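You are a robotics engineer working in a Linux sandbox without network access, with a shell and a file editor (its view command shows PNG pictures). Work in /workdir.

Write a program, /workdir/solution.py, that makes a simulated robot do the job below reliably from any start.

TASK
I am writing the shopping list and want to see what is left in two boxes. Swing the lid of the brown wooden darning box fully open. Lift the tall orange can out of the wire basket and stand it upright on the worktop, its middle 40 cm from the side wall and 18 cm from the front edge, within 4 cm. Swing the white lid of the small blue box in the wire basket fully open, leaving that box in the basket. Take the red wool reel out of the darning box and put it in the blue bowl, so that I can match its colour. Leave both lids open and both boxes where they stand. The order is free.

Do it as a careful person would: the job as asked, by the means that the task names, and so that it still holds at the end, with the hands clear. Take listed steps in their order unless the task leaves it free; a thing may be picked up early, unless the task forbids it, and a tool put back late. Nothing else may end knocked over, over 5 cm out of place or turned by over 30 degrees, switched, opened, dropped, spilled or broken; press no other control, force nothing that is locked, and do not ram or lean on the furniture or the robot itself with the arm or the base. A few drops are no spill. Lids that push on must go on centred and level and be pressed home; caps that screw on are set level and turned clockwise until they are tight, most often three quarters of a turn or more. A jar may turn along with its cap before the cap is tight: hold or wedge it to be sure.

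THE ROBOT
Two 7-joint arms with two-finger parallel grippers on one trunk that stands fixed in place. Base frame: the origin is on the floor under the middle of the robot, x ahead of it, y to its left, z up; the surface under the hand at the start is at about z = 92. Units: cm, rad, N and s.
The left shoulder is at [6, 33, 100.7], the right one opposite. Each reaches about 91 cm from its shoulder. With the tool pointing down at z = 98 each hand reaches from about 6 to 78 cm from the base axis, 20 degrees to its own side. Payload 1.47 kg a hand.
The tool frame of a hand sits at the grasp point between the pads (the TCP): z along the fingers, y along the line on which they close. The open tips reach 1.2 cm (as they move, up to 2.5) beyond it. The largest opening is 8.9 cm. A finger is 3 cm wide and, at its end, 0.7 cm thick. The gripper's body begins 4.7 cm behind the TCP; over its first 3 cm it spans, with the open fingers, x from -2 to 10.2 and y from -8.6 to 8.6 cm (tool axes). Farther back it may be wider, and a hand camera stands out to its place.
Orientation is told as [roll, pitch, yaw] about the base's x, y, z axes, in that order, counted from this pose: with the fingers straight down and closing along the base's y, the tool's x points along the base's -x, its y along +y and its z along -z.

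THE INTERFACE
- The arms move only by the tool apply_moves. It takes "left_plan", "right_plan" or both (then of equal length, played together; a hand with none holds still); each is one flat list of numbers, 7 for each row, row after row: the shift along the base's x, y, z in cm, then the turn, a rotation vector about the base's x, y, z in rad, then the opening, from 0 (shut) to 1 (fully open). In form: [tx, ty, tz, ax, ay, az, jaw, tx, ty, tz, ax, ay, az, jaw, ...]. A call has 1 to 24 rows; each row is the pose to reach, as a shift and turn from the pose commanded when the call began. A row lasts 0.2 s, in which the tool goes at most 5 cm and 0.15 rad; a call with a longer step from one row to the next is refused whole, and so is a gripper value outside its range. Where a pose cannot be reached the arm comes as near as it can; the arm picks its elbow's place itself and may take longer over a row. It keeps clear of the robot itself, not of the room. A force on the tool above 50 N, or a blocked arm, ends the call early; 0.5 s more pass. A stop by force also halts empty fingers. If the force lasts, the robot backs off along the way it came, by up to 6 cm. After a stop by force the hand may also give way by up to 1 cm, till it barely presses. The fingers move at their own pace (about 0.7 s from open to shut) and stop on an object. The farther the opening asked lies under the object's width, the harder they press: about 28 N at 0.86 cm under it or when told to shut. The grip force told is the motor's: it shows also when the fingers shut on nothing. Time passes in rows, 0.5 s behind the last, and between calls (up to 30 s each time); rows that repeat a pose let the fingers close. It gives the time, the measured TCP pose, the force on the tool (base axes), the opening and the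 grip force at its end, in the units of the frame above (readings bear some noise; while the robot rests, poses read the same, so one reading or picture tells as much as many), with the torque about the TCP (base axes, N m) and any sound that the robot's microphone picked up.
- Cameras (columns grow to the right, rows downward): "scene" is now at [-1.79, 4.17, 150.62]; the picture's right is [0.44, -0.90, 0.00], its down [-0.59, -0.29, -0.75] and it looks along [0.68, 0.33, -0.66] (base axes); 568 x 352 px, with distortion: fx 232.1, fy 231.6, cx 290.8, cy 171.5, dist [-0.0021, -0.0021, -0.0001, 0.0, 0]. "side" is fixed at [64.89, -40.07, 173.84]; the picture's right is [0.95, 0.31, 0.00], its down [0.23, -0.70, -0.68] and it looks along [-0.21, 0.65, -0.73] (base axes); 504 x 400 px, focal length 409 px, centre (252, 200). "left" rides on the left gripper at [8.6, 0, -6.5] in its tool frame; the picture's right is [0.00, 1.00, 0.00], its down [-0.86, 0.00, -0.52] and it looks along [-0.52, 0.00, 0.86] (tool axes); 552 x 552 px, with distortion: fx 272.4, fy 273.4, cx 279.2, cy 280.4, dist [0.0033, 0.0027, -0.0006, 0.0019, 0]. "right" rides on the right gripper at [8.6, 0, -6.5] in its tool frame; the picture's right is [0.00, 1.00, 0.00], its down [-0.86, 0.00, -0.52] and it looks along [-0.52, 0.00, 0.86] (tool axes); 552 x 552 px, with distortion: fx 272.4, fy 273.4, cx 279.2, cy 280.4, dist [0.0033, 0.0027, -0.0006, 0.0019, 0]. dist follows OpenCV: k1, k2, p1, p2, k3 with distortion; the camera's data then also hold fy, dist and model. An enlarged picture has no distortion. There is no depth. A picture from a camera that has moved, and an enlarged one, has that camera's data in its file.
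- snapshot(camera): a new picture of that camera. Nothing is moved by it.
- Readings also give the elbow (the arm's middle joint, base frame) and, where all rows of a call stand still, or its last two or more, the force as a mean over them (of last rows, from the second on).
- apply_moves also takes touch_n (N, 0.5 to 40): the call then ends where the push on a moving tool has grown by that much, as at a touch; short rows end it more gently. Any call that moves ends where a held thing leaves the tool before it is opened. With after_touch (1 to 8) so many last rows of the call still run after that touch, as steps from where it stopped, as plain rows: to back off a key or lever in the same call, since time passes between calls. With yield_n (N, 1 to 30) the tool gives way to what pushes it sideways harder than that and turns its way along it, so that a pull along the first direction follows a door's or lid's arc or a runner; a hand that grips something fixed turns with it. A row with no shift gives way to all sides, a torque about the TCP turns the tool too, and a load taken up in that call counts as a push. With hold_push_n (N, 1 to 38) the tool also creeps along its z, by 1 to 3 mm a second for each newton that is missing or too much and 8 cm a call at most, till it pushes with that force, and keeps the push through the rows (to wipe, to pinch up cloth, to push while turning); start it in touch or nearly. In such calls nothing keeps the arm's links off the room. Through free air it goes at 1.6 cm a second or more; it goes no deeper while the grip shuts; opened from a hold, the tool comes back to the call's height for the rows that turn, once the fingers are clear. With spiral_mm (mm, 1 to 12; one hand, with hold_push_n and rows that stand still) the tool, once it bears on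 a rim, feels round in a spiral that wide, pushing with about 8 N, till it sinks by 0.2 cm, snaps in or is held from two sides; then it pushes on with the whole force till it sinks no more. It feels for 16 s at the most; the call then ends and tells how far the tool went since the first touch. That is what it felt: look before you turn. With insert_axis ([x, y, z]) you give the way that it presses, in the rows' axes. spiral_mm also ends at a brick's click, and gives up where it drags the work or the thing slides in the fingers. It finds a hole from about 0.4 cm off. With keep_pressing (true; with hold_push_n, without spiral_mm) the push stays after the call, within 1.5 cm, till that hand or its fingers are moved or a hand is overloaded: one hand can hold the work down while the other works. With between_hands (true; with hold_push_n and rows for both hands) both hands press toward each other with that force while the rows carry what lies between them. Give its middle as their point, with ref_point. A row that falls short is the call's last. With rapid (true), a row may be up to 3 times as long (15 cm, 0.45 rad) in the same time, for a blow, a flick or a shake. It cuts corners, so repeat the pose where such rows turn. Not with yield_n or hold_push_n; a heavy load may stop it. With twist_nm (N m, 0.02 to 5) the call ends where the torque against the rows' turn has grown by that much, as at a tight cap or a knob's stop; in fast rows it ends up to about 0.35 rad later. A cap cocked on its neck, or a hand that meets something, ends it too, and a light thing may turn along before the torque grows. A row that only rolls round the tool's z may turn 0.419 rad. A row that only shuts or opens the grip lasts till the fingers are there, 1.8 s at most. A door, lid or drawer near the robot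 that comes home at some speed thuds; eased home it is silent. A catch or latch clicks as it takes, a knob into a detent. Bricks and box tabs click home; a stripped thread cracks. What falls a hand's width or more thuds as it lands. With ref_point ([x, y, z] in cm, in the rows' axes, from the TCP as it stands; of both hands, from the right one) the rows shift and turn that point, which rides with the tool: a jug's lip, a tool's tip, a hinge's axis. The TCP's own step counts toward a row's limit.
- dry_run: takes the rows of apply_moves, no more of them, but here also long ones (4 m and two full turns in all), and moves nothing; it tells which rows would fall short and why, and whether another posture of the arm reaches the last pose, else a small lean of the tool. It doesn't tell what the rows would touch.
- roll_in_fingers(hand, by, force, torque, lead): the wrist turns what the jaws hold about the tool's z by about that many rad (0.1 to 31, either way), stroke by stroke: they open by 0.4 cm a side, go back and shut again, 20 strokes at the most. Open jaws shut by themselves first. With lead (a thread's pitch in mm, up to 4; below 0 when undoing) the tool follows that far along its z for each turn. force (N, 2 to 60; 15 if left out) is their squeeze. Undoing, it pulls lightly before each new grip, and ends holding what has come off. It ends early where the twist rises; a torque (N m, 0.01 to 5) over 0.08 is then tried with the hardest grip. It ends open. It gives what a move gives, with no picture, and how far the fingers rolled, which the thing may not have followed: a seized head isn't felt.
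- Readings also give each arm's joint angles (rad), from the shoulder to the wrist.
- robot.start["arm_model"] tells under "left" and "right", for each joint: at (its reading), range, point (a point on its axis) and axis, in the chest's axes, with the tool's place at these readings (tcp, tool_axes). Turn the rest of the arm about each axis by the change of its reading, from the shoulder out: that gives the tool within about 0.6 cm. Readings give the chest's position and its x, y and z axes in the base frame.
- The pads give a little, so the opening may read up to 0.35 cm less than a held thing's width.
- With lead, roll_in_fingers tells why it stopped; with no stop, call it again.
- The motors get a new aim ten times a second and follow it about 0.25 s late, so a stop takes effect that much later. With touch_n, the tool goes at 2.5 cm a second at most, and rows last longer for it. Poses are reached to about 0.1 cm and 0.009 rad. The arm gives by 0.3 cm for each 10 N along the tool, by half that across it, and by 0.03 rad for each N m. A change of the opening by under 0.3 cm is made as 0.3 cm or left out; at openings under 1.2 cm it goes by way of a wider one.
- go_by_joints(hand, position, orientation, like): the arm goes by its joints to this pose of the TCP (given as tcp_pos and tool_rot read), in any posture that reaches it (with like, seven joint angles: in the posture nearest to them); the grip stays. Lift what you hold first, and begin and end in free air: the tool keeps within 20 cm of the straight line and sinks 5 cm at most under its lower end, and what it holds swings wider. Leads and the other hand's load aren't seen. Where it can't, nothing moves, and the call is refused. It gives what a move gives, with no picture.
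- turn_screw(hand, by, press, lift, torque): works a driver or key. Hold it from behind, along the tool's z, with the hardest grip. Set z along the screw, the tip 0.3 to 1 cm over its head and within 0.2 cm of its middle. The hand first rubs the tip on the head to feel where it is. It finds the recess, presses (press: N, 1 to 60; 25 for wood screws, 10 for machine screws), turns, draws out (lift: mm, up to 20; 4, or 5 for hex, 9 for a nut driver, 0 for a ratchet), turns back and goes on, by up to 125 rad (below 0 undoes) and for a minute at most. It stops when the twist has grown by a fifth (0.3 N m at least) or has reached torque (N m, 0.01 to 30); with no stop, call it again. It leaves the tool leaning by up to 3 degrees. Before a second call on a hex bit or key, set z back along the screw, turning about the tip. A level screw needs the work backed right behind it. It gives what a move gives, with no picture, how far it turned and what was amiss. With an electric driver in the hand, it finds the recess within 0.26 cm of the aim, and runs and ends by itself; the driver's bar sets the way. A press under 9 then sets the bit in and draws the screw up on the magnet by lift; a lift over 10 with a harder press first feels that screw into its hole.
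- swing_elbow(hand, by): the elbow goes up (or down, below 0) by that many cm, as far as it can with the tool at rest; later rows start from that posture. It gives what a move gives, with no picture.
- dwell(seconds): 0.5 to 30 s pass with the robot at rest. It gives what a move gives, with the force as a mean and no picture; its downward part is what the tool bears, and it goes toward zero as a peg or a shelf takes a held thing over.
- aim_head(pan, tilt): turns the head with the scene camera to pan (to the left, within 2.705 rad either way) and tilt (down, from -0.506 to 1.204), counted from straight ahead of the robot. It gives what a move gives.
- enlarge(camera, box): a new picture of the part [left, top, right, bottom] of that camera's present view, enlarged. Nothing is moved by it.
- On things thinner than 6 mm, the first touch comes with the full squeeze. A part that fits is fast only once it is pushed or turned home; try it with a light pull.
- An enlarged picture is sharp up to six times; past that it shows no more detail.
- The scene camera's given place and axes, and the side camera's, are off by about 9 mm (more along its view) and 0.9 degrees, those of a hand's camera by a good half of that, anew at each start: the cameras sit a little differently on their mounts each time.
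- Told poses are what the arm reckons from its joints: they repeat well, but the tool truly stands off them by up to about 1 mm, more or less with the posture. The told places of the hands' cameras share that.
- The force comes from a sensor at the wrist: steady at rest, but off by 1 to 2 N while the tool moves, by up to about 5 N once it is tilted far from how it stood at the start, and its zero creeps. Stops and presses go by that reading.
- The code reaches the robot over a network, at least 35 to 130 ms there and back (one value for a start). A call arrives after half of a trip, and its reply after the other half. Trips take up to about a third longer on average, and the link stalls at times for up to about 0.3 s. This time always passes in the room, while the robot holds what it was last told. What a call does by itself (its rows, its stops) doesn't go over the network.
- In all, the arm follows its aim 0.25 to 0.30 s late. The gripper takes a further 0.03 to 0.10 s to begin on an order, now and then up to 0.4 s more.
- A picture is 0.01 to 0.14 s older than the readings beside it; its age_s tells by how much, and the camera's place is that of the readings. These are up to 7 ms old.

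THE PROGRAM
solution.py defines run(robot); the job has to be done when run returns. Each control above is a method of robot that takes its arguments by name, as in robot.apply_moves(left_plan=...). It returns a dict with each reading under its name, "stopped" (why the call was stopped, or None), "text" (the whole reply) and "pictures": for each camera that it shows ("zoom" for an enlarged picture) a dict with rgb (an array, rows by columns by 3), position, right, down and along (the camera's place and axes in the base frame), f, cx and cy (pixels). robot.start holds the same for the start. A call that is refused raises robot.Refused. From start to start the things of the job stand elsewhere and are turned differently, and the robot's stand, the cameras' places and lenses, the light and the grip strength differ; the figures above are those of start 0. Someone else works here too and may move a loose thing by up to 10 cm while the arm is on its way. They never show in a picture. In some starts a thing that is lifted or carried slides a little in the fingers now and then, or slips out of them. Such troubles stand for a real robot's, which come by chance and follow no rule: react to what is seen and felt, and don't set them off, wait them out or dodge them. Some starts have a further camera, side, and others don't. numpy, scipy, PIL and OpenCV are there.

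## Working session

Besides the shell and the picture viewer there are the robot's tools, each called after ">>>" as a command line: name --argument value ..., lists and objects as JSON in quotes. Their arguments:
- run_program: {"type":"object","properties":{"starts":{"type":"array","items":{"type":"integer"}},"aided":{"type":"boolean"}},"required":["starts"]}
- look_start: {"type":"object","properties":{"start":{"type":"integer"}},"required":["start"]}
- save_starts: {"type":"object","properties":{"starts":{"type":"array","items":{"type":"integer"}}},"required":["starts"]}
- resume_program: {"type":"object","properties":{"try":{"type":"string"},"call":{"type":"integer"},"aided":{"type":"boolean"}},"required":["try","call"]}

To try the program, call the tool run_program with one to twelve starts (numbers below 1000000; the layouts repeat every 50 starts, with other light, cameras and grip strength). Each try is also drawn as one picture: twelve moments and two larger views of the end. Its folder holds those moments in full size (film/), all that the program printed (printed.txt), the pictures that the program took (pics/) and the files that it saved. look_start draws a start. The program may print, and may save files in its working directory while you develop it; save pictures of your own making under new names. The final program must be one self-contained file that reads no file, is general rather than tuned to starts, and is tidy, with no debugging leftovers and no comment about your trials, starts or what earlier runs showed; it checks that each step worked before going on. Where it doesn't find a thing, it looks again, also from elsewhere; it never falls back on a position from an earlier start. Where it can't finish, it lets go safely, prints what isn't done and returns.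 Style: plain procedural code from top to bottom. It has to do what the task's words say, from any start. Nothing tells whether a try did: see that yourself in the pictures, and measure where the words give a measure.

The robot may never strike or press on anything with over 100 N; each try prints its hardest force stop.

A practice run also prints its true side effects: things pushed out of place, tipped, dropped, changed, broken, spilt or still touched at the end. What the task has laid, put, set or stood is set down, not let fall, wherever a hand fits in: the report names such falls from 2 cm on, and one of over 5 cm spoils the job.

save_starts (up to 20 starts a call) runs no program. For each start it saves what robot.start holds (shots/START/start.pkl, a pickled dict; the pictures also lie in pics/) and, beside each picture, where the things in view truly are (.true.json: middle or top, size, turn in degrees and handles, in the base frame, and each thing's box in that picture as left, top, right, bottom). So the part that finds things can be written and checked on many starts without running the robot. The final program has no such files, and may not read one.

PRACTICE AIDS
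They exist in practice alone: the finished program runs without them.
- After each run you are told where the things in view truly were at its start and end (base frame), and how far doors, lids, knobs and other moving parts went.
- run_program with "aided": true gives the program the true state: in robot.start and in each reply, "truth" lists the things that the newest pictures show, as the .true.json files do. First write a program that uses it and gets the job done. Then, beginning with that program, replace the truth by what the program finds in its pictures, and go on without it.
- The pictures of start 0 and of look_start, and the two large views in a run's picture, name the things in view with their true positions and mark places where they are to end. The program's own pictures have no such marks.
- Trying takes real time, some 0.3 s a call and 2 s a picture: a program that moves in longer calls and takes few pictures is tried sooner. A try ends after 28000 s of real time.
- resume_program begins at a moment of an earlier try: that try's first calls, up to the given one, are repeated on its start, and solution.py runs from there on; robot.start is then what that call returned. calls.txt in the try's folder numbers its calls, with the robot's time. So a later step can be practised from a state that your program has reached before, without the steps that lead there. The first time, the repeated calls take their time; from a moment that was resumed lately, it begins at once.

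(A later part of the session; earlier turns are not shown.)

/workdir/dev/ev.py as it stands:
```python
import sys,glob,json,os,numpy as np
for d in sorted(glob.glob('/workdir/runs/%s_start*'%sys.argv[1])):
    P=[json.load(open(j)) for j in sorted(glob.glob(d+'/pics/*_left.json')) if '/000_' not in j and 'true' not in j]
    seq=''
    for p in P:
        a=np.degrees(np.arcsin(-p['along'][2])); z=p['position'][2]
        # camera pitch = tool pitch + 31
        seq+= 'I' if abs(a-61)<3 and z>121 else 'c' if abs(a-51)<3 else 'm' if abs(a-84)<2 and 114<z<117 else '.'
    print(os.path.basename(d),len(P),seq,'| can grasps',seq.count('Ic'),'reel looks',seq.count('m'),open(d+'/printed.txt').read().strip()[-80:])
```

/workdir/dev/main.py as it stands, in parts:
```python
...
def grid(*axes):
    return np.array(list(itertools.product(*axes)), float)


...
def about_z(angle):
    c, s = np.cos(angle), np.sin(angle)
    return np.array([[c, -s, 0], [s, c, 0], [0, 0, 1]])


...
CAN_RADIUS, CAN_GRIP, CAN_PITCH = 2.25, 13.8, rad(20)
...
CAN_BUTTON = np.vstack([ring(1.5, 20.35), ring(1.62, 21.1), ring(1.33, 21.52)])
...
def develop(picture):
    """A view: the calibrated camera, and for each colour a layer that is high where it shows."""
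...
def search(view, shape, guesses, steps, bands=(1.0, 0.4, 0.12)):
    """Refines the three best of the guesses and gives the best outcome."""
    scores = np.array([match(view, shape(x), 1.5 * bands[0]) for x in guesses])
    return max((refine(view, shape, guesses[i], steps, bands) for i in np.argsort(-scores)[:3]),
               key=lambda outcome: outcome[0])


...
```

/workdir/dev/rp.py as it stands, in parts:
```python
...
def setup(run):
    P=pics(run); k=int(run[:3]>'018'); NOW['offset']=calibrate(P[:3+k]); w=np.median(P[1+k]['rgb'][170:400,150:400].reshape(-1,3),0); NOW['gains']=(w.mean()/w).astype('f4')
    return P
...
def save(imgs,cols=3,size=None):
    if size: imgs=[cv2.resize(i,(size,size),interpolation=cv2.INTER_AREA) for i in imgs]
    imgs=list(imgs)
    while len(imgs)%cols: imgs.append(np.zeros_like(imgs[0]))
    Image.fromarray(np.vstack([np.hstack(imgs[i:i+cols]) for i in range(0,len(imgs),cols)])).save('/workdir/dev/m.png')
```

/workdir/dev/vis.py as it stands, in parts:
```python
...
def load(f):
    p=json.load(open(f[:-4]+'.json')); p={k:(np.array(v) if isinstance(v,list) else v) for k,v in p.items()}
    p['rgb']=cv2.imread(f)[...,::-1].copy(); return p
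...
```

View /workdir/runs/027_start137/film.png

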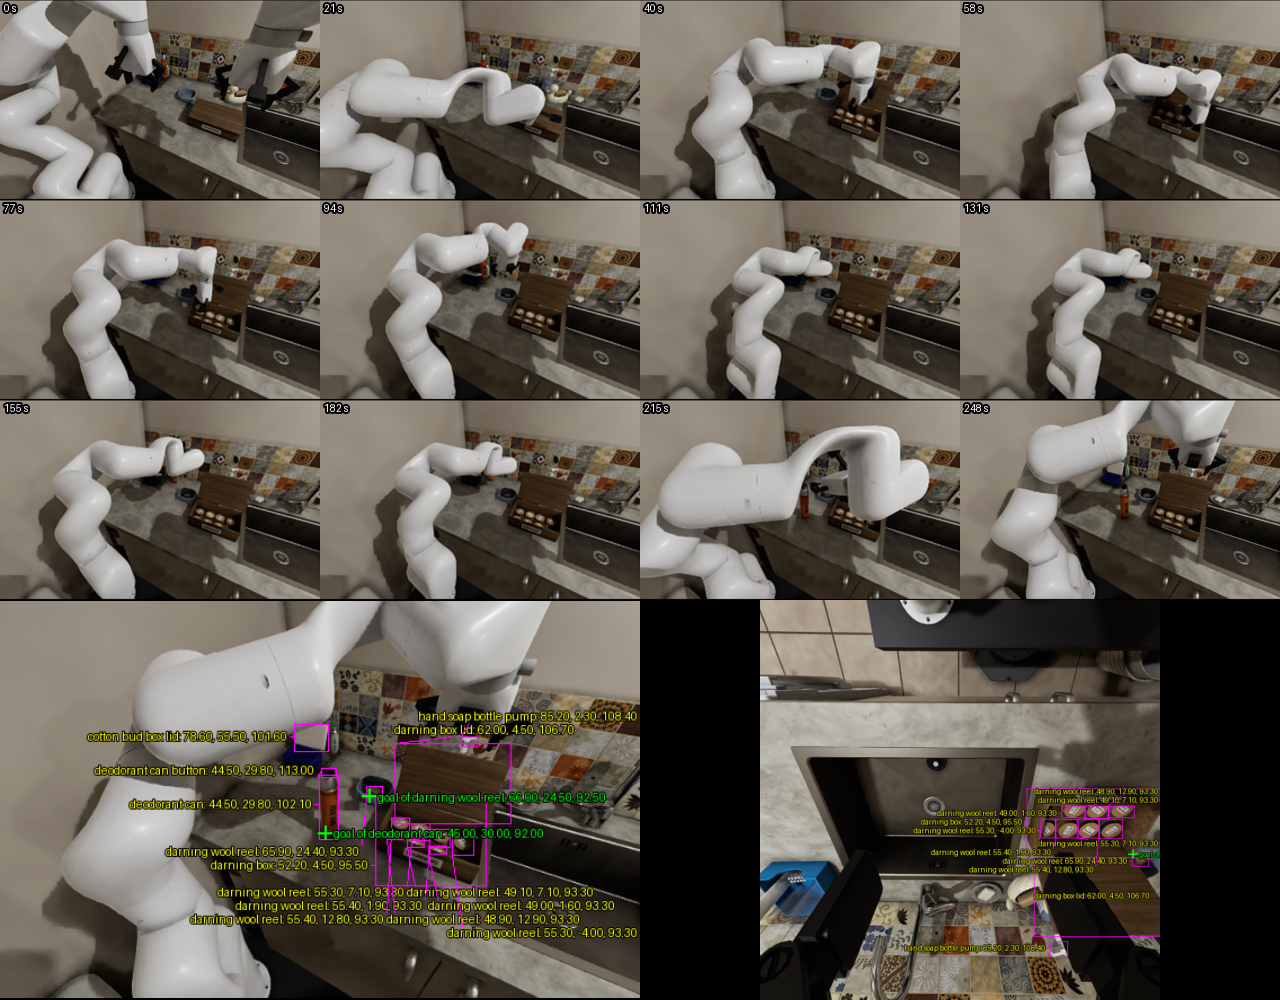

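```bash
cd /workdir && cat > dev/regr.py <<'EOF'
import sys,glob,json,os,numpy as np
from PIL import Image, ImageDraw
rows=[]
for d in sys.argv[1:]:
    J=[j for j in sorted(glob.glob(d+'/pics/*_left.json')) if '/000_' not in j and 'true' not in j]
    P=[json.load(open(j)) for j in J]
    seq=''
    for p in P:
        a=np.degrees(np.arcsin(-p['along'][2])); z=p['position'][2]
        seq+= 'I' if abs(a-61)<3 and z>121 else 'c' if abs(a-51)<3 else '.'
    idx=[i for i in range(len(seq)-1) if seq[i]=='c' and seq[i+1]=='I']
    ims=[]
    for i in idx:
        im=Image.open(J[i].replace('.json','.png')).convert('RGB').crop((156,0,396,420))
        ImageDraw.Draw(im).text((4,404),os.path.basename(d)[-3:]+' '+os.path.basename(J[i])[:3]+' '+str(np.round(P[i]['position'],1)),fill=(255,255,0))
        ims.append(im)
    rows+=ims
W=Image.new('RGB',(240*len(rows),420))
for k,im in enumerate(rows): W.paste(im,(240*k,0))
W.save('/workdir/dev/regr.png'); print(W.size)
EOF
python dev/regr.py runs/027_start134 runs/027_start137; for r in 024 025 026 027; do python dev/ev.py $r | awk '{for(i=1;i<=NF;i++) if($i=="grasps" && $(i+1)>1) print $1, $(i+1)}'; done
```

```text
(1680, 420)
024_start143 2
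025_start103 2
025_start111 2
025_start117 2
026_start127 2
027_start134 2
027_start137 5
```

View /workdir/dev/regr.png

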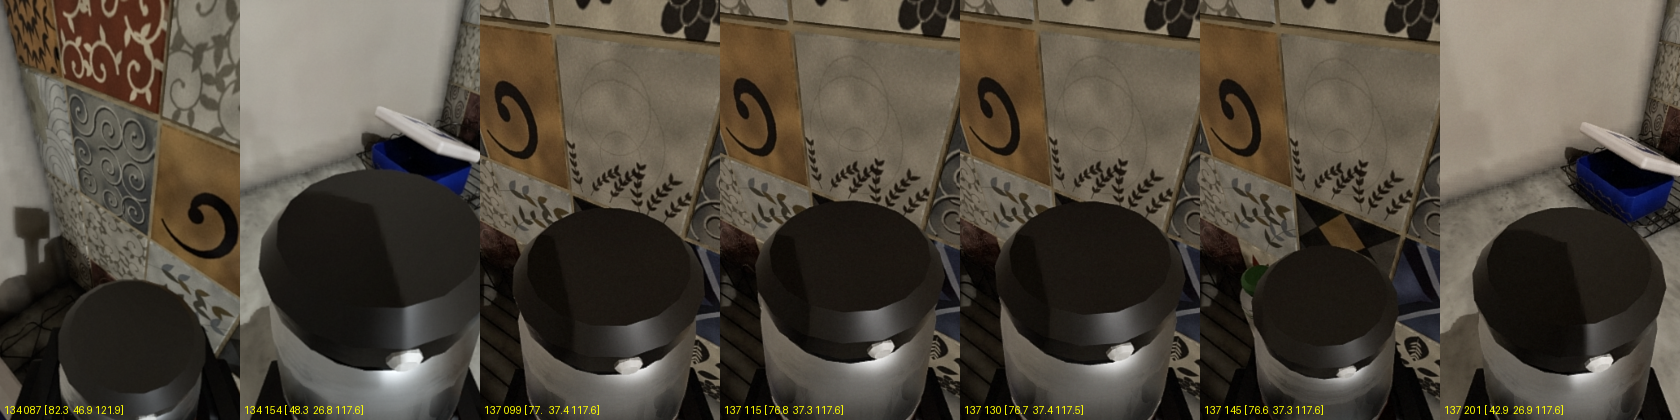

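```bash
cd /workdir && sed -n 1,410p solution.py
```

```text
"""Opens the darning box, puts its red reel in the blue bowl, stands the orange can on the
worktop and opens the small blue box. The can goes before the white lid, which would hit it.

The left arm does the work. It finds each thing by fitting the thing's outline to pictures
of its hand camera. Lengths are in cm and angles in rad. A thing's place is
(x, y, yaw, lid angle) in the base frame, as far as it has these.
"""
import itertools

import cv2
import numpy as np
from scipy.optimize import least_squares, minimize
from scipy.spatial.transform import Rotation

rad = np.radians
UP = np.array([0.0, 0.0, 1.0])
NOW = {}  # the latest readings, the opening asked for and the camera's calibration


class Trouble(Exception):
    """A step cannot go on."""


# ---------------------------------------------------------------- geometry

def grid(*axes):
    return np.array(list(itertools.product(*axes)), float)


def ring(radius, z, count=24):
    angle = np.arange(count) * 2 * np.pi / count
    return np.column_stack([radius * np.cos(angle), radius * np.sin(angle), np.full(count, z)])


def rounded_square(half, z):
    circle = ring(1, 0, 32)
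    return half * circle / (np.abs(circle) ** 2.85).sum(1, keepdims=True) ** (1 / 2.85) + z * UP


def about_z(angle):
    c, s = np.cos(angle), np.sin(angle)
    return np.array([[c, -s, 0], [s, c, 0], [0, 0, 1]])


def about_y(angle):
    c, s = np.cos(angle), np.sin(angle)
    return np.array([[c, 0, s], [0, 1, 0], [-s, 0, c]])


def heading(yaw):
    return about_z(yaw)[:, 0]


def at(place, z):
    return np.array([place[0], place[1], z])


def apart(one, other):
    return np.linalg.norm(np.asarray(one)[..., :2] - np.asarray(other)[..., :2], axis=-1)


def to_base(points, place):
    return np.asarray(points) @ about_z(place[2]).T + at(place, 0)


def to_thing(points, place):
    return (np.asarray(points) - at(place, 0)) @ about_z(place[2])


def aim(fingers, camera_side):
    """The tool's axes with its z along the first direction and its x toward the second."""
    z = np.asarray(fingers) / np.linalg.norm(fingers)
    y = np.cross(z, camera_side)
    y /= np.linalg.norm(y)
    return np.column_stack([np.cross(y, z), y, z])


def pitched(yaw, pitch):
    """The tool pointing along yaw, that far below the level, with the camera on top."""
    return about_z(yaw) @ about_y(pitch) @ aim((1, 0, 0), UP)


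# ---------------------------------------------------------------- the hand and the things

FINGERS_DOWN = np.diag([-1.0, 1.0, -1.0])
SHOULDER = np.array([6.0, 33.0, 100.7])
WIDE = 8.9
LOOK_DOWN = pitched(0, rad(59))
LOOKOUTS = [(38, 50, 127), (44, 42, 130), (39, 12, 130), (54, 30, 126), (40, -4, 128)]

# Edges of the open fingers that the hand camera sees against the room (tool frame).
FINGER_EDGES = np.array([
    [(1.538, -5.138, -0.126), (1.550, -5.132, 0.674)], [(1.590, 5.168, 0.611), (1.577, 5.161, -0.190)],
    [(1.505, -5.052, 1.074), (1.506, -4.732, 1.071)], [(1.537, 4.748, 1.009), (1.538, 5.068, 1.007)],
    [(0.966, -4.405, 1.083), (-0.842, -4.428, 1.105)], [(-0.818, 4.458, 1.044), (0.986, 4.438, 1.019)],
    [(-1.366, -4.377, 0.504), (-1.409, -4.392, -2.197)], [(-1.367, 4.433, -2.247), (-1.336, 4.418, 0.446)],
    [(0.681, -5.876, -2.161), (0.703, -5.856, -0.561)], [(1.045, 5.668, -0.702), (1.036, 5.686, -2.293)]])
CAMERA_PLACE = np.array([8.63, 0, -6.43])
CAMERA_AXES = np.array([(0, 1, 0), (-0.856, 0, -0.517), (-0.517, 0, 0.856)])

# The hand opened for a reel, in tool axes from the middle between the fingertips.
REEL_OPENING = 5.5
FINGERTIPS = np.array([(x, side * (REEL_OPENING / 2 + out), -back)
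                       for side in (-1, 1) for x in (-1.5, -0.7, 0, 0.7, 1.5)
                       for out, back in ((0, 0), (0.7, 0), (1.35, 1))])
KNUCKLES = np.array([(x * half, side * (REEL_OPENING / 2 + out), -back)
                     for side in (-1, 1) for x in (-1, 1)
                     for out, back, half in ((1.35, 1, 1.5), (1.35, 4.2, 1.5), (2.2, 5, 1.5), (2.5, 5.3, 1.2),
                                             (2.8, 5.55, 1), (3.1, 5.8, 1), (3.4, 6.1, 1), (3.7, 6.4, 1),
                                             (4.8, 7.4, 1))])
HAND_BODY = np.vstack([KNUCKLES, grid((-3, 3), (-7.5, 7.5), (-9,)), grid((10.5,), (-2.5, 2.5), (-8,))])

WORKTOP = 92.0
FROM_FRONT, FROM_WALL = 18.0, 40.0

# A box has its origin on the floor below its middle and its hinge on the +x side.
BOXES = {
    'darning box': dict(body=grid((-7.5, 7.5), (-12, 12), (92, 99)), hinge=np.array([7.5, 0, 99.2]),
                        lid=grid((-15.8, 0), (-12, 12), (-0.2, 0.35)), length=15.8, full=rad(105),
                        colour='wood', lid_colour='wood', label=None, finger_y=3.0, overrun=rad(3)),
    'blue box': dict(body=grid((-4.6, 4.6), (-6.5, 6.5), (92.6, 97.3)), hinge=np.array([4.7, 0, 97.4]),
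                     lid=grid((-9.4, 0.1), (-6.55, 6.55), (0, 1.2)), length=9.4, full=rad(110),
                     colour='deep blue', lid_colour='light', label=grid((-6.85, -2.5), (-3.68, 3.68), (1.3,)),
                     finger_y=0.0, overrun=rad(6))}
DARNING_INSIDE, DARNING_WALL, DARNING_FLOOR, DARNING_RIM = np.array([7.0, 11.5]), 0.5, 92.5, 99.0
REEL_RADIUS, REEL_HEIGHT, WOOL_RADIUS, REEL_BITE = 2.39, 1.6, 2.2, 1.1
REEL_FACE = ring(REEL_RADIUS, 0, 16)
FLAT = np.cos(rad(16))  # a reel whose axis has more z than this lies flat
BOWL = np.vstack([rounded_square(5.5, 96), rounded_square(4.95, 92.3)])
BOWL_RADIUS, BOWL_FLOOR, BOWL_RIM = 6.2, 92.5, 96.0
OVER_BOX, OVER_BOWL = DARNING_RIM + 1.0, BOWL_RIM + 1.2
BASKET_REACH = np.array([17.6, 12.5])  # how far the basket can extend from the box that is in it
BASKET_FLOOR, BASKET_RIM = 92.4, 96.6
CAN_RADIUS, CAN_GRIP, CAN_PITCH = 2.25, 13.8, rad(20)
CAN_BODY = np.vstack([ring(2.2, 0.4), ring(2.2, 16.1)])
CAN_BUTTON = np.vstack([ring(1.5, 20.35), ring(1.62, 21.1), ring(1.33, 21.52)])


def tip_reach(opening):
    """How far the fingertips stand beyond the TCP."""
    return np.sqrt(5.5 ** 2 - (opening / 2 - 0.89) ** 2) - 3.0


# ---------------------------------------------------------------- moving

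def pose(hand='left'):
    turn = Rotation.from_euler('xyz', NOW[hand + '_tool_rot']).as_matrix() @ FINGERS_DOWN
    return np.array(NOW[hand + '_tcp_pos'], float), turn


def turn_between(one, other):
    return Rotation.from_matrix(other @ one.T).as_rotvec()


def move(robot, poses, step=3.0, hand='left', **options):
    """Goes straight through the poses, step cm a row, and tells whether it got to the last."""
    rows, (here, turn) = [], pose(hand)
    for there, new_turn in poses:
        shift, spin = there - here, turn_between(turn, new_turn)
        count = int(np.ceil(max(np.linalg.norm(shift) / step, np.linalg.norm(spin) / 0.13, 1)))
        rows += [(here + shift * part, Rotation.from_rotvec(spin * part).as_matrix() @ turn)
                 for part in np.arange(1, count + 1) / count]
        here, turn = there, new_turn
    jaw = NOW['asked'] / WIDE if hand == 'left' else 1.0
    for first in range(0, len(rows), 24):
        start, start_turn = pose(hand)
        plan = [float(value) for place, axes in rows[first:first + 24]
                for value in (*(place - start), *turn_between(start_turn, axes), jaw)]
        NOW.update(robot.apply_moves(**{hand + '_plan': plan}, **options))
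        if NOW['stopped'] or np.linalg.norm(pose(hand)[0] - rows[first:first + 24][-1][0]) > 1.0:
            return False
    return True


def go(robot, poses, step=3.0):
    if not move(robot, poses, step):
        raise Trouble(NOW['stopped'] or 'the arm cannot reach the place')


def shift(robot, by, step=3.0, **options):
    here, turn = pose()
    return move(robot, [(here + by, turn)], step, **options)


def grip(robot, opening):
    if opening != NOW['asked']:
        NOW['asked'] = opening
        NOW.update(robot.apply_moves(left_plan=[0, 0, 0, 0, 0, 0, opening / WIDE] * 3))


def holding():
    return NOW['left_opening'] > max(NOW['asked'] + 0.5, 1.5)


def arm_chain(angles):
    """The tool's pose at these joint angles, and each joint's point and axis."""
    model = NOW['arm_model']['left']
    turn, origin, points, axes = np.eye(3), np.array(NOW['chest position'], float), [], []
    for point, axis, change in zip(np.array(model['point']), np.array(model['axis']), angles - model['at']):
        points.append(turn @ point + origin)
        axes.append(turn @ axis)
        joint = Rotation.from_rotvec(axis * change).as_matrix()
        origin, turn = origin + turn @ (point - joint @ point), turn @ joint
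    return turn @ model['tcp'] + origin, turn @ np.array(model['tool_axes']).T, np.array(points), np.array(axes)


def posture(place, turn):
    """Joint angles for a pose with the elbow straight up, clear of the wall; None if out of reach."""
    wrist = place - 25 * turn[:, 2] - SHOULDER
    angles = np.array([-np.arctan2(wrist[1], wrist[0]), -0.2, 0, 1.9, 0, 1.0, 0])
    low, high = np.array(NOW['arm_model']['left']['range']).T
    for _ in range(80):
        tcp, tool, points, axes = arm_chain(angles)
        error = np.r_[(place - tcp) / 30, turn_between(tool, turn)]
        if np.linalg.norm(error) < 2e-3:
            return angles
        jacobian = np.vstack([np.cross(axes, tcp - points).T / 30, axes.T])
        jacobian[:, 2] = 0
        change = jacobian.T @ np.linalg.solve(jacobian @ jacobian.T + 2e-3 * np.eye(6), error)
        angles = np.clip(angles + change * min(1, 0.3 / np.abs(change).max()), low + 0.03, high - 0.03)
    return None


def travel(robot, place, turn):
    """Goes through free air to a pose, or as near as the arm comes."""
    place, (here, old_turn) = np.array(place, float), pose()
    far = np.linalg.norm(place - here) > 9 or np.linalg.norm(turn_between(old_turn, turn)) > 0.3
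    angles = posture(place, turn) if far else None
    if angles is not None:
        told = Rotation.from_matrix(turn @ FINGERS_DOWN).as_euler('xyz')
        try:
            NOW.update(robot.go_by_joints(hand='left', position=place.tolist(), orientation=told.tolist(),
                                          like=angles.tolist()))
        except robot.Refused:
            angles = None
    if angles is None:
        move(robot, [(place, turn)])
    if NOW['stopped']:
        raise Trouble(NOW['stopped'])


def rise(robot, height=123.0):
    """Lifts the hand straight up, above all that stands on the worktop."""
    if pose()[0][2] < height - 1:
        shift(robot, (height - pose()[0][2]) * UP)


def set_down(robot, depth, opening):
    """Lowers the held thing by at most depth, till it stands, and opens the fingers."""
    shift(robot, -depth * UP, step=0.3, touch_n=2.8)
    grip(robot, opening)


def withdraw(robot):
    """Sets down whatever is held and draws the hand back and up."""
    if holding():
        set_down(robot, pose()[0][2] - WORKTOP, min(NOW['left_opening'] + 1.2, WIDE))
    if pose()[0][2] < 118:
        shift(robot, -8 * pose()[1][:, 2], step=2)
    rise(robot)


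# ---------------------------------------------------------------- pictures

def snapshot(robot):
    return robot.snapshot(camera='left')['pictures']['left']


def straighten(picture):
    """The picture without distortion, and its camera matrix."""
    f, cx, cy = picture['f'], picture['cx'], picture['cy']
    lens = np.array([[f, 0, cx], [0, picture.get('fy', f), cy], [0, 0, 1]])
    pinhole = np.array([[f, 0, cx], [0, f, cy], [0, 0, 1]])
    maps = cv2.initUndistortRectifyMap(lens, np.array(picture.get('dist', np.zeros(5)), float), None, pinhole,
                                       picture['rgb'].shape[1::-1], cv2.CV_32FC1)
    return cv2.remap(picture['rgb'].astype('f4'), *maps, cv2.INTER_LINEAR, borderMode=cv2.BORDER_REPLICATE), pinhole


def mounted(place, axes, pinhole, offset):
    """A camera that sits off its told pose by offset (a shift and a turn in its own axes)."""
    return {'eye': place + offset[:3] @ axes, 'f': pinhole[0, 0],
            'lens': pinhole @ Rotation.from_rotvec(offset[3:]).as_matrix().T @ axes}


def project(view, points):
    seen = (points - view['eye']) @ view['lens'].T
    return seen[..., :2] / np.maximum(seen[..., 2:], 0.5)


def sample(image, pixels):
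    """The image's values at the pixels; nan outside it."""
    values = cv2.remap(image, pixels.reshape(1, -1, 2).astype('f4'), None, cv2.INTER_LINEAR,
                       borderValue=(np.nan,) * 4)
    return values.reshape(pixels.shape[:-1] + image.shape[2:])


def calibrate(pictures):
    """Finds how the camera sits on the hand from the open fingers, dark in all these pictures."""
    images, pinholes = zip(*map(straighten, pictures))
    grey = cv2.GaussianBlur(np.max([image.mean(2) for image in images], 0), (0, 0), 0.7)
    points = np.linspace(FINGER_EDGES[:, 0], FINGER_EDGES[:, 1], 8, axis=1)

    def pixels(offset):
        return project(mounted(CAMERA_PLACE, CAMERA_AXES, pinholes[0], offset), points)

    along = np.diff(pixels(np.zeros(6))[:, [0, -1]], axis=1)
    out = along[..., ::-1] * (1, -1) / np.linalg.norm(along, axis=2, keepdims=True)

    def edge(where, half):
        return np.nan_to_num(sample(grey, where + half * out) - sample(grey, where - half * out))

    across = np.arange(-1.4, 1.41, 0.14)
    offset = max(grid(across, across, np.arange(-2.4, 2.41, 0.3), [0], [0], [0]),
                 key=lambda guess: np.tanh(edge(pixels(guess), 3.5) / 40).sum())
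    usual = np.array([0.4, 0.4, 0.7, 0.005, 0.005, 0.005])
    for reach in (5, 3, 2):
        expected, ways = pixels(offset), np.arange(-reach, reach + 0.01, 0.25)[:, None, None]
        edges = np.clip([edge(expected + way * out, 1.0) for way in ways], 0, None)
        weight = edges * np.exp(-0.5 * (ways - ways[edges.argmax(0), 0, 0]) ** 2) + 1e-9
        seen = expected + ((weight * ways).sum(0) / weight.sum(0))[..., None] * out
        trust = np.clip(edges.max(0) / 20, 0, 1) / 0.6
        offset = least_squares(lambda e: np.r_[(((pixels(e) - seen) * out).sum(2) * trust).ravel(), e / usual],
                               offset, loss='cauchy', f_scale=2, x_scale=usual).x
    return offset


def ramp(values, low, high):
    return np.clip((values - low) / (high - low), 0, 1)


def develop(picture):
    """A view: the calibrated camera, and for each colour a layer that is high where it shows."""
    rgb, pinhole = straighten(picture)
    rgb *= NOW['gains']
    axes = np.array([picture['right'], picture['down'], picture['along']])
    r, g, b = cv2.split(np.log(cv2.GaussianBlur(rgb, (0, 0), 0.7) + 8))
    return {**mounted(np.array(picture['position']), axes, pinhole, NOW['offset']), 'rgb': rgb,
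            'light': (r + g + b) / 3, 'dark': -(r + g + b) / 3, 'card': r - b / 2, 'red': r - g - abs(g - b) / 2,
            'wood': ramp(r - b, 0.08, 0.36), 'orange': ramp(r - b, 0.45, 1.0) * ramp(r - g, 0.2, 0.4),
            'deep blue': ramp(b - g, 0.2, 0.7), 'pale blue': ramp(b - r, 0.04, 0.3) * ramp(b - g, 0.7, 0.45)}


def look(robot):
    return develop(snapshot(robot))


def look_closer(robot, view, points):
    """An enlarged view of the part of the present view that holds the points."""
    pixels, size = project(view, points), len(view['rgb']) - 1
    half = min(np.ptp(pixels, axis=0).max(), size) / 2
    middle = np.clip((pixels.min(0) + pixels.max(0)) / 2, half, size - half)
    box = [int(value) for value in (*(middle - half), *(middle + half))]
    return develop(robot.enlarge(camera='left', box=box)['pictures']['zoom'])


# ---------------------------------------------------------------- fitting outlines

def match(view, bodies, band):
    """How well convex bodies, listed from front to back, stand out in their colours in a view or a list of views.

    It is the mean contrast, from -1 to 1, over band cm on either side of their outlines."""
    if isinstance(view, list):
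        return np.mean([match(one, bodies, band) for one in view])
    contrasts, in_front = [], []
    for points, colour in bodies:
        hull = cv2.convexHull(project(view, points).astype('f4'))[:, 0]
        sides = np.roll(hull, -1, 0) - hull
        lengths = np.hypot(*sides.T) + 1e-6
        normals = sides[:, ::-1] * (1, -1) / lengths[:, None]
        ends = np.cumsum(lengths)
        way = (np.arange(96) + 0.5) / 96 * ends[-1]
        i = np.searchsorted(ends, way)
        edge = hull[i] + sides[i] * (1 + (way - ends[i]) / lengths[i])[:, None]
        out = normals[i] * max(1.5, band * view['f'] / np.linalg.norm(points[0] - view['eye']))
        a = sample(view[colour], edge + out * np.array([-1, -0.4, 0.4, 1])[:, None, None])
        seen = np.ones(len(edge), bool)
        for other_normals, limits in in_front:
            seen &= (edge @ other_normals.T > limits).any(1)
        contrasts.append(np.tanh(a[0] + a[1] - a[2] - a[3])[seen])
        in_front.append((normals, (hull * normals).sum(1)))
    contrasts = np.concatenate(contrasts)
    return np.nansum(contrasts) / len(contrasts)


def refine(view, shape, guess, steps, bands):
    """The best score of shape(x) near the guess, and that x."""
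    for band in bands:
        options = dict(initial_simplex=np.vstack([guess, guess + np.diag(steps) * band]),
                       maxfev=45 * len(guess), xatol=0, fatol=0)
        best = minimize(lambda x: -match(view, shape(x), band), guess, method='Nelder-Mead', options=options)
        guess = best.x
    return -best.fun, guess


def search(view, shape, guesses, steps, bands=(1.0, 0.4, 0.12)):
    """Refines the three best of the guesses and gives the best outcome."""
    scores = np.array([match(view, shape(x), 1.5 * bands[0]) for x in guesses])
    return max((refine(view, shape, guesses[i], steps, bands) for i in np.argsort(-scores)[:3]),
               key=lambda outcome: outcome[0])


def spots(near, spacing, reach=12.0):
    """Places to try: round a place that is known, else all over the worktop."""
    if near is None:
        return grid(np.arange(24, 94, spacing), np.arange(-24, 78, spacing))
    way = spacing * np.arange(-(reach // spacing), reach // spacing + 1)
    return grid(near[0] + way, near[1] + way)


# ---------------------------------------------------------------- finding things
```

```bash
cd /workdir && ls -lt dev | head -50; cat runs/027_start137/pics/099_left.json
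```

```text
total 249396
-rw-r--r-- 1 agent agent    943123 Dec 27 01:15 regr.png
-rw-r--r-- 1 agent agent       925 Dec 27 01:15 regr.py
-rw-r--r-- 1 agent agent    641754 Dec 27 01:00 m.png
-rw-r--r-- 1 agent agent       894 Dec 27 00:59 c12.py
-rw-r--r-- 1 agent agent       615 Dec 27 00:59 ev.py
-rw-r--r-- 1 agent agent     47643 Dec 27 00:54 main.py
-rw-r--r-- 1 agent agent      1884 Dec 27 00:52 c11.py
-rw-r--r-- 1 agent agent       171 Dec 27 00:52 c10.py
-rw-r--r-- 1 agent agent      1750 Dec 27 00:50 trace.py
-rw-r--r-- 1 agent agent       978 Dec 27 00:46 drop.py
-rw-r--r-- 1 agent agent     44553 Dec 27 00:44 main_v4.py
-rw-r--r-- 1 agent agent       931 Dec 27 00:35 ts.py
-rw-r--r-- 1 agent agent       777 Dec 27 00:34 c9.py
-rw-r--r-- 1 agent agent       383 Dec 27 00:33 c8.py
-rw-r--r-- 1 agent agent      1390 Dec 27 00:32 c7.py
-rw-r--r-- 1 agent agent      1591 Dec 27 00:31 c6.py
-rw-r--r-- 1 agent agent       342 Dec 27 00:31 c5.py
-rw-r--r-- 1 agent agent      1284 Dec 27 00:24 rp.py
-rw-r--r-- 1 agent agent       333 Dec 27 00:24 c4.py
-rw-r--r-- 1 agent agent       930 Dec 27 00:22 c3.py
-rw-r--r-- 1 agent agent       889 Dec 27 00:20 c2.py
-rw-r--r-- 1 agent agent       646 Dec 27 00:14 c1.py
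-rw-r--r-- 1 agent agent     45439 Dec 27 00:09 sol_v1.py
-rw-r--r-- 1 agent agent      1365 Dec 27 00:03 off.py
-rw-r--r-- 1 agent agent       139 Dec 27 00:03 mk.sh
-rw-r--r-- 1 agent agent      1916 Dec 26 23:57 b5.py
-rw-r--r-- 1 agent agent      5769 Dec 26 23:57 see.py
-rw-r--r-- 1 agent agent       614 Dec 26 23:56 b4.py
-rw-r--r-- 1 agent agent       576 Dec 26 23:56 b3.py
-rw-r--r-- 1 agent agent      1666 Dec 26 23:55 b2.py
-rw-r--r-- 1 agent agent      1562 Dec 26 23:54 b1.py
-rw-r--r-- 1 agent agent       423 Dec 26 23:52 a10.py
-rw-r--r-- 1 agent agent      1140 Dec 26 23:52 a9.py
-rw-r--r-- 1 agent agent      1536 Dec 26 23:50 a8.py
-rw-r--r-- 1 agent agent 253317106 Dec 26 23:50 ds.pkl
-rw-r--r-- 1 agent agent       488 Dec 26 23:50 ds.py
-rw-r--r-- 1 agent agent      1476 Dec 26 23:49 pl.py
-rw-r--r-- 1 agent agent      1169 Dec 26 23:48 a7.py
-rw-r--r-- 1 agent agent       255 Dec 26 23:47 a6.py
-rw-r--r-- 1 agent agent       865 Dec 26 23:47 a5.py
-rw-r--r-- 1 agent agent      2042 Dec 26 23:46 cal3.pkl
-rw-r--r-- 1 agent agent       574 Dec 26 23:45 a4.py
-rw-r--r-- 1 agent agent      2502 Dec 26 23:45 cal3.py
-rw-r--r-- 1 agent agent       454 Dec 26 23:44 a3.py
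-rw-r--r-- 1 agent agent       271 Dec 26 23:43 a2.py
-rw-r--r-- 1 agent agent       663 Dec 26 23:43 a1.py
-rw-r--r-- 1 agent agent      1051 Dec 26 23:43 tv.py
-rw-r--r-- 1 agent agent       739 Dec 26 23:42 fm.py
-rw-r--r-- 1 agent agent       919 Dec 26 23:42 col.py
{"position": [77.02, 37.38, 117.6], "right": [0.5697, -0.8219, -0.0061], "down": [-0.6432, -0.4412, -0.6259], "along": [0.5116, 0.3605, -0.78], "f": 272.4, "cx": 279.2, "cy": 280.4, "fy": 273.4, "dist": [0.0033, 0.0027, -0.0006, 0.0019, 0], "model": "radial", "age_s": 0.046}
```

```bash
cd /workdir && sed -n 410,640p solution.py; cat dev/off.py dev/c12.py dev/mk.sh dev/trace.py
```

```text
# ---------------------------------------------------------------- finding things

def box_bodies(box, place):
    def on_lid(points):
        return to_base(points @ about_y(place[3]).T + box['hinge'], place)

    bodies = [(on_lid(box['lid']), box['lid_colour']), (to_base(box['body'], place), box['colour'])]
    if box['label'] is not None and place[3] < rad(70):
        bodies.insert(0, (on_lid(box['label']), box['colour']))
    return bodies


def find_box(view, box, near):
    """Fits the box as shut, ajar and open. Open is favoured, as a shut box's outline is a part of that one."""
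    def shape(place):
        return box_bodies(box, place)

    yaws = (0.0 if near is None else near[2]) + rad([-24, -12, 0, 12, 24])
    outcomes = []
    for angles in (rad([0]), rad([25, 37, 49, 61]), box['full'] - rad([0, 12, 24, 36])):
        spot = max(spots(near, 2.0), key=lambda spot: match(view, shape([*spot, yaws[2], angles[0]]), 1.5))
        guesses = grid(spot[0] + np.arange(-1, 2), spot[1] + np.arange(-1, 2), yaws, angles)
        outcomes.append(search(view, shape, guesses, [1, 1, 0.1, 0.15]))
    score, place = max(outcomes, key=lambda outcome: outcome[0] * (1.25 if outcome[1][3] > rad(80) else 1))
    if place[3] < rad(14):
        score, shut = search(view, lambda x: shape([*x, 0]), [place[:3]], [1, 1, 0.1])
        place = np.r_[shut, 0]
    return score, place, 0.33


def find_bowl(view, near):
    guesses = np.insert(spots(near, 2.0), 2, 0, axis=1)
    score, place = search(view, lambda place: [(to_base(BOWL, place), 'pale blue')], guesses, [1, 1, 0.3])
    return score, place, 0.25


def in_basket(scene, spot, margin=0.0):
    return bool((np.abs(to_thing(at(spot, 0), scene['blue box'])[:2]) < BASKET_REACH + margin).all())


def ground(scene, spot):
    return BASKET_FLOOR if 'blue box' in scene and in_basket(scene, spot) else WORKTOP


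def find_can(view, scene, near):
    """The can, standing upright, by its orange body. Close by, its button tells the distance better."""
    floor = WORKTOP if near is None else ground(scene, near)

    def shape(spot):
        return [(CAN_BUTTON + at(spot, floor), 'dark'), (CAN_BODY + at(spot, floor), 'orange')]

    score, spot = search(view, lambda spot: shape(spot)[1:], spots(near, 1.5), [1, 1], (1.0, 0.4))
    if near is None:
        return score, spot, 0.25
    return score, search(view, shape, spots(spot, 0.5, 1.5), [1, 1], (0.4, 0.12))[1], 0.4


def find_goal(view):
    """The can's place, measured from the worktop's front edge and from its dark joint with the side wall."""
    best = (0.0, None)
    for yaw in rad(np.arange(-14, 15, 2)):
        def light(xs, ys):
            points = to_base(grid(xs, ys, [WORKTOP]), (*view['eye'][:2], yaw))
            return sample(view['light'], project(view, points)).reshape(len(xs), len(ys))

        xs = np.arange(-42, -8, 0.25)
        strip = light(xs, np.arange(-11, 11, 0.5))
        step = np.nan_to_num(np.tanh((strip[4:] - strip[:-4]) / 0.3)).mean(1).clip(0)
        strong = np.flatnonzero(step >= 0.7 * step.max())
        strong = strong[strong > strong[-1] - 6]
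        front = xs[2:-2][strong].mean()
        ys = np.arange(0, 45, 0.25)
        strip = light(np.arange(front + 3, front + 27, 0.5), ys)
        valley = np.median(np.nan_to_num(np.minimum(strip[:, :-12], strip[:, 12:]) - strip[:, 6:-6]), 0)
        score = step.max() * valley.max()
        if score > best[0]:
            spot = (front + FROM_FRONT, ys[6:-6][valley.argmax()] - FROM_WALL, 0)
            best = (score, to_base(spot, (*view['eye'][:2], yaw))[:2])
    return *best, 0.2


def find(view, scene, name, near=None):
    """How surely the view shows the thing (from 1 on it does), and its place."""
    if name in BOXES:
        score, place, needed = find_box(view, BOXES[name], near)
    elif name == 'bowl':
        score, place, needed = find_bowl(view, near)
    elif name == 'can':
        score, place, needed = find_can(view, scene, near)
    else:
        score, place, needed = find_goal(view)
    return score / needed, place


def seek(robot, scene, name):
    """Looks for a thing from one lookout after the other."""
    rise(robot)
    for lookout in LOOKOUTS:
        travel(robot, lookout, LOOK_DOWN)
        sure, place = find(look(robot), scene, name)
        if sure >= 1:
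            scene[name] = place
            return
    raise Trouble(f'the {name} is not to be seen')


def where(robot, scene, name):
    if name not in scene:
        seek(robot, scene, name)
    return scene[name]


def can_yaw(scene, spot):
    """The way the hand points at the can: between its neighbours in the basket, else across the arm,
    but always so that the wrist passes the corner of the darning box's open lid."""
    yaw = scene['blue box'][2] + rad(45) if in_basket(scene, spot, CAN_RADIUS) else rad(58)
    if 'darning box' in scene:
        x, y = spot[:2] - to_base((11.6, 12, 0), scene['darning box'])[:2]
        yaw = min(yaw, np.arctan2(abs(y), x) - np.arcsin(min(10 / np.hypot(x, y), 0.9)))
    return yaw


def viewpoint(scene, name):
    place = scene[name]
    if name == 'darning box':
        return to_base((-3, 0, 121), place), pitched(place[2], rad(59))
    if name == 'blue box':
        return to_base((-6.3, -2, 114.5), place), pitched(place[2], rad(50))
    if name == 'bowl':
        return at(place, 112) + (-4, 3, 0), pitched(rad(45), rad(65))
    yaw = can_yaw(scene, place)
    return at(place, 114) - 14.5 * heading(yaw), pitched(yaw, rad(30))


def inspect(robot, scene, name):
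    """Measures a thing afresh from close by, following it if it has been moved; gives the view."""
    for _ in range(4):
        expected = where(robot, scene, name)
        place, turn = viewpoint(scene, name)
        if apart(place, pose()[0]) > 16:
            rise(robot)
            travel(robot, at(place, max(place[2], 122)) - 3 * heading(0), turn)
        travel(robot, place, turn)
        grip(robot, WIDE)
        view = look(robot)
        sure, scene[name] = find(view, scene, name, expected)
        if sure < 1:
            del scene[name]
        elif apart(scene[name], expected) < 2.5:
            return view
    raise Trouble(f'the {name} cannot be measured')


def survey(robot):
    """Puts the right arm aside, calibrates the left hand's camera and finds the things roughly."""
    NOW.update(robot.start, asked=None)
    grip(robot, WIDE)
    move(robot, [(np.array([32.0, -25.0, 128.0]), FINGERS_DOWN)], step=4, hand='right')
    pictures = [snapshot(robot)]
    for lookout in LOOKOUTS[:3]:
        travel(robot, lookout, LOOK_DOWN)
        pictures.append(snapshot(robot))
    NOW['offset'] = calibrate(pictures)
    worktop_colour = np.median(pictures[2]['rgb'][170:400, 150:400].reshape(-1, 3), 0)
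    NOW['gains'] = (worktop_colour.mean() / worktop_colour).astype('f4')
    corner, left, middle = map(develop, pictures[1:])
    scene = {}
    for name, view in (('goal', corner), ('blue box', left), ('can', left), ('darning box', middle), ('bowl', middle)):
        sure, place = find(view, scene, name)
        if sure >= 1:
            scene[name] = place
    return scene


# ---------------------------------------------------------------- the lids

FORK = 4.2  # the opening with which the fingers straddle a lid's edge


def fork_pose(box, place, pitch, angle, reach, above):
    """The pose with the lower fingertip at reach from the hinge and above the lid's underside."""
    turn = about_z(place[2]) @ aim((np.cos(pitch), 0, -np.sin(pitch)), (0, -1, 0))
    tip = to_base(about_y(angle) @ (-reach, box['finger_y'], above) + box['hinge'], place)
    return tip - turn[:, 2] * tip_reach(FORK) - turn[:, 1] * FORK / 2, turn


def swing_lid(robot, box, place):
    """Puts a fingertip under the lid's edge and leads it round the hinge to its stop."""
    length, first, last = box['length'], max(place[3], 0), box['full'] + box['overrun']
    for pitch in rad([50, 43, 36, 30]):
        farthest, turn = fork_pose(box, place, pitch, last, length - 1.6, -0.2)
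        if posture(farthest + (1.5, 0, 1.5), turn) is not None:
            break

    def inset(angle):
        return np.interp(angle, rad([10, 25]), [0.65, 1.6])

    before, turn = fork_pose(box, place, pitch, first, length + 1.3, -1.5)
    travel(robot, before + 7.5 * UP - heading(place[2]), turn)
    grip(robot, FORK)
    go(robot, [(before, turn)], step=2.5)
    go(robot, [fork_pose(box, place, pitch, first, length - inset(first), -1.5)], step=1.0)
    move(robot, [fork_pose(box, place, pitch, angle, length - inset(angle),
                           -0.2 - max(0, np.tan(pitch - angle)) * inset(angle))
                 for angle in np.linspace(min(first + rad(3), last), last, 22)], step=1.5)
    here, turn = pose()
    go(robot, [(here - 3 * turn[:, 2], turn), (here - 9 * turn[:, 2] + UP, turn)], step=2.0)


def open_lid(robot, scene, name):
    box = BOXES[name]
    for swings in range(4):
        inspect(robot, scene, name)
        if scene[name][3] > box['full'] - rad(4):
            return
        if swings < 3:
            swing_lid(robot, box, scene[name])
    raise Trouble('the lid does not stay fully open')


def open_darning_box(robot, scene):
    open_lid(robot, scene, 'darning box')


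def open_blue_box(robot, scene):
    where(robot, scene, 'blue box')
    if 'can' in scene and in_basket(scene, scene['can']):
        raise Trouble('the can is in the way of the lid')
    open_lid(robot, scene, 'blue box')


from main import *
import pickle,time,main
np.set_printoptions(precision=2, suppress=True, linewidth=200)
for s in (10,11,13,14,30,4,7,9):
    L={t:(p,T,S) for t,p,T,S in pickle.load(open(f'/workdir/runs/015_start{s}/log.pkl','rb'))}
    def tr(t,n,k='centre'): return np.array([x[k] for tt in [t,*L] for x in L[tt][1] if x['name']==n and k in x][0])
    t0=time.time(); NOW['offset']=calibrate([L[t][0] for t in('survey2','survey','lid')]); w=np.median(L['survey2'][0]['rgb'][170:400,150:400].reshape(-1,3),0); NOW['gains']=(w.mean()/w).astype('f4')
    T={'darning box':lambda t:tr(t,'darning box')[:2],'bowl':lambda t:tr(t,'wool bowl')[:2],'can':lambda t:tr(t,'deodorant can')[:2],'blue box':lambda t:tr(t,'cotton bud box lid','pivot')[:2]-(4.7,0),'goal':lambda t:tr(t,'corner worktop','top')[:2]+(-5,10)}
    scene={}; o=[]
    for n,t,near in (('darning box','survey',0),('bowl','survey',0),('blue box','survey2',0),('can','survey2',0),('goal','survey2',0),('darning box','lid',1),('darning box','top',1),('bowl','bowl',1),('bowl','bowl2',1),('can','can',1),('can','can2',1),('blue box','cotton',1),('blue box','cend',1)):
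        sure,p=find(develop(L[t][0]),scene,n,scene[n] if near else None); scene[n]=p
        o.append('%s %.1f %s'%(t,sure,np.round(np.r_[p[:2]-T[n](t),np.degrees(p[2:])],1).tolist()))
    print(s,' | '.join(o),'%.0fs'%(time.time()-t0))
from rp import *
import sys,pickle
run=sys.argv[1]; B=np.array([float(sys.argv[2]),float(sys.argv[3]),0,rad(105)])
P=setup(run); im=[]
for p in P:
    a=np.degrees(np.arcsin(-p['along'][2])); z=p['position'][2]
    if abs(a-84)<2 and 114<z<117 and 'left' in p['name']:
        v=develop(p)
        sc,m=refine(v,lambda x: box_bodies(BOXES['darning box'],[*x,*B[2:]]),B[:2],[1,1],(0.4,0.12))
        scene={'darning box':np.r_[m,B[2:]],'bowl':B[:2]+(14,20)}
        R=reels_in_box(v,scene); i=apart(R,B[:2]+(-2.5,-8)).argmin(); nb=np.delete(R,i,0)
        print(p['name'],round(sc,2),m,'reel',to_thing(R[i],scene['darning box']),'room',grasp_clearances(scene,R[i],nb)[2].max().round(2),'spot',to_thing(roomier_spot(scene,R[i],nb),scene['darning box']))
        im.append(draw(v,[(REEL_FACE+r,0) for r in R]+box_bodies(BOXES['darning box'],scene['darning box'])[1:])[100:450,100:450])
save(im,4)
cd /workdir; cat dev/main.py dev/trace.py "$@" > solution.py; python -m pyflakes dev/main.py 2>/dev/null; python -m py_compile solution.py


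def _trace():
    import functools, time
    np.set_printoptions(precision=2, suppress=True, linewidth=200)
    out = open('trace.txt', 'w'); g = globals()
    def short(v):
        if isinstance(v, dict): return ''
        if isinstance(v, (tuple, list)): return '(' + ' '.join(short(a) for a in v[:8]) + ')'
        if isinstance(v, np.ndarray): return str(np.round(v[:, 2] if v.shape == (3, 3) else v, 2).tolist()) if v.size < 30 else str(v.shape)
        if isinstance(v, (float, np.floating)): return '%.2f' % v
        return str(v) if isinstance(v, (str, int, bool, np.bool_, type(None))) else ''
    def wrap(name):
        f = g[name]
        def w(*a, **k):
            t0 = time.process_time(); r = f(*a, **k); dt = time.process_time() - t0
            if name == 'move': line = 'move %s -> %s %s F %s w %s %s' % (short(a[1][-1][0]), r, (NOW['stopped'] or '')[:70], NOW['left_ft_force'], NOW['left_opening'], NOW.get('sound', ''))
            elif name == 'travel': line = 'travel %s err %.2f q %s elbow %s' % (short(a[1]), np.linalg.norm(pose()[0] - a[1]), np.round(NOW['left_joint angles'], 1), np.round(NOW['left_elbow']))
            elif name == 'snapshot': line = 'snapshot'
            elif name in ('redness', 'plan_grasp', 'roomier_spot'): line = '%s %s -> %s' % (name, short(a[1]), short(r))
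            else: line = '%s %s -> %s' % (name, ' '.join(short(v) for v in a if isinstance(v, str)), short(r))
            print('%.1f' % NOW['time_s'], line, '(%.1fs)' % dt if dt > 1 else '', file=out, flush=True); return r
        g[name] = w
    for n in 'move travel calibrate find find_reels redness plan_grasp roomier_spot measure_slide take_reel take_can choose_reel find_lost_reel'.split():
        if n in g: wrap(n)
_trace()
```

```bash
cd /workdir/dev && cat rp.py; nproc; cat > d1.py <<'EOF'
from rp import *
import sys, main
from multiprocessing import Pool
def tool_of(p):
    ax=np.array([p['right'],p['down'],p['along']])
    A=np.array([(0,1,0),(-0.856,0,-0.517),(-0.517,0,0.856)])
    turn=ax.T@A
    return np.array(p['position'])-turn@np.array([8.6,0,-6.5]),turn
def slide_of(view,tcp,turn):
    axes = about_z(np.arctan2(turn[1, 2], turn[0, 2])) * (1, 1, -1)
    def shape(slide):
        return [(CAN_BUTTON + tcp + axes @ (slide + (0.2, 0, CAN_GRIP)), 'dark')]
    guesses = grid(np.arange(-1.75, 2.3, 0.25), [0], np.arange(-1, 6.5, 0.25))
    return (*search(view, shape, guesses, [1, 0.5, 1], (0.2, 0.1)),shape)
if __name__=='__main__':
    P=setup(sys.argv[1]); im=[]
    for p in P:
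        a=np.degrees(np.arcsin(-p['along'][2]))
        if abs(a-51)<3 and 'left' in p['name']:
            v=develop(p); tcp,turn=tool_of(p)
            sc,s,shape=slide_of(v,tcp,turn)
            print(p['name'],tcp,round(sc,2),s)
EOF
python d1.py 027_start137
```

```text
from main import *
import main, json, glob, os, re
from PIL import Image
np.set_printoptions(precision=2, suppress=True, linewidth=200)
def pics(run):
    o=[]
    for j in sorted(glob.glob(f'/workdir/runs/{run}/pics/*.json')):
        b=os.path.basename(j)
        if b.startswith('000') or '.true' in b: continue
        p=json.load(open(j)); p['rgb']=np.array(Image.open(j[:-5]+'.png').convert('RGB')); p['name']=b[:-5]; o.append(p)
    return o
def setup(run):
    P=pics(run); k=int(run[:3]>'018'); NOW['offset']=calibrate(P[:3+k]); w=np.median(P[1+k]['rgb'][170:400,150:400].reshape(-1,3),0); NOW['gains']=(w.mean()/w).astype('f4')
    return P
def draw(view,bodies,img=None,col=(0,255,0)):
    img=np.clip(view['rgb'],0,255).astype('u1').copy() if img is None else img
    for pts,_ in bodies:
        h=cv2.convexHull(project(view,pts).astype('f4'))[:,0]
        cv2.polylines(img,[np.round(h*16).astype('i4')],True,col,1,cv2.LINE_AA,4)
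    return img
def save(imgs,cols=3,size=None):
    if size: imgs=[cv2.resize(i,(size,size),interpolation=cv2.INTER_AREA) for i in imgs]
    imgs=list(imgs)
    while len(imgs)%cols: imgs.append(np.zeros_like(imgs[0]))
    Image.fromarray(np.vstack([np.hstack(imgs[i:i+cols]) for i in range(0,len(imgs),cols)])).save('/workdir/dev/m.png')
2
081_left [ 74.39  42.88 106.66] 0.33 [ 1.49 -0.13  5.85]
086_left [ 79.5   48.22 111.55] 0.79 [ 0.08 -0.14  0.05]
088_left [ 79.45  46.43 111.54] 0.72 [ 0.08 -0.16  0.04]
091_left [ 79.5   44.61 111.59] 0.77 [ 0.09 -0.09  0.05]
093_left [ 79.63  42.82 111.49] 0.75 [ 0.08 -0.16  0.03]
095_left [ 79.52  41.09 111.69] 0.73 [ 0.11 -0.1   0.05]
097_left [ 79.61  39.28 111.42] 0.78 [ 0.02 -0.1   0.09]
099_left [ 79.57  39.22 107.29] 0.63 [ 0.04 -0.14  0.13]
111_left [ 73.38  34.97 106.25] 0.3 [ 0.64  0.12 -0.88]
115_left [ 79.32  39.08 107.25] 0.41 [1.62 0.03 0.88]
126_left [ 73.24  35.08 106.29] 0.33 [ 0.61  0.06 -0.87]
130_left [ 79.28  39.16 107.2 ] 0.41 [1.53 0.08 0.86]
141_left [ 73.26  35.02 106.27] 0.35 [ 0.66  0.05 -0.88]
145_left [ 79.23  39.15 107.3 ] 0.64 [ 0.45 -0.04  1.5 ]
156_left [ 74.18  35.5  106.22] 0.32 [ 0.46  0.11 -0.85]
160_left [ 80.21  39.64 111.59] 0.77 [ 0.03 -0.13  0.07]
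162_left [ 77.59  39.6  111.48] 0.75 [ 0.01 -0.13  0.05]
164_left [ 75.14  39.5  111.61] 0.73 [-0.02 -0.15  0.06]
167_left [ 72.52  39.55 111.55] 0.76 [ 0.   -0.05  0.06]
169_left [ 69.96  39.43 111.52] 0.83 [-0.03 -0.13  0.06]
171_left [ 67.42  39.44 111.59] 0.76 [ 0.07 -0.11  0.04]
173_left [ 64.76  39.38 111.6 ] 0.81 [-0.01 -0.04  0.03]
175_left [ 62.29  39.3  111.49] 0.76 [ 0.01 -0.12  0.07]
177_left [ 59.73  39.2  111.58] 0.76 [ 0.05 -0.07  0.08]
179_left [ 57.12  39.18 111.55] 0.84 [-0.02 -0.05  0.02]
181_left [ 54.5   39.16 111.54] 0.86 [ 0.03 -0.09  0.03]
184_left [ 52.02  39.05 111.53] 0.82 [-0.   -0.13  0.04]
186_left [ 49.4   39.03 111.57] 0.79 [-0.03 -0.04  0.01]
188_left [ 49.41  39.04 107.27] 0.63 [ 0.03 -0.07  0.07]
190_left [ 46.88  38.89 107.29] 0.72 [-0.05 -0.08  0.05]
192_left [ 44.25  38.97 107.2 ] 0.7 [ 0.04 -0.06  0.07]
194_left [ 44.24  36.53 107.33] 0.69 [-0.03 -0.08  0.07]
196_left [ 44.46  34.27 107.24] 0.69 [-0.03 -0.08  0.07]
198_left [ 44.37  31.98 107.33] 0.69 [ 0.   -0.03  0.06]
201_left [ 44.47  29.52 107.26] 0.74 [ 0.02 -0.11  0.03]
```

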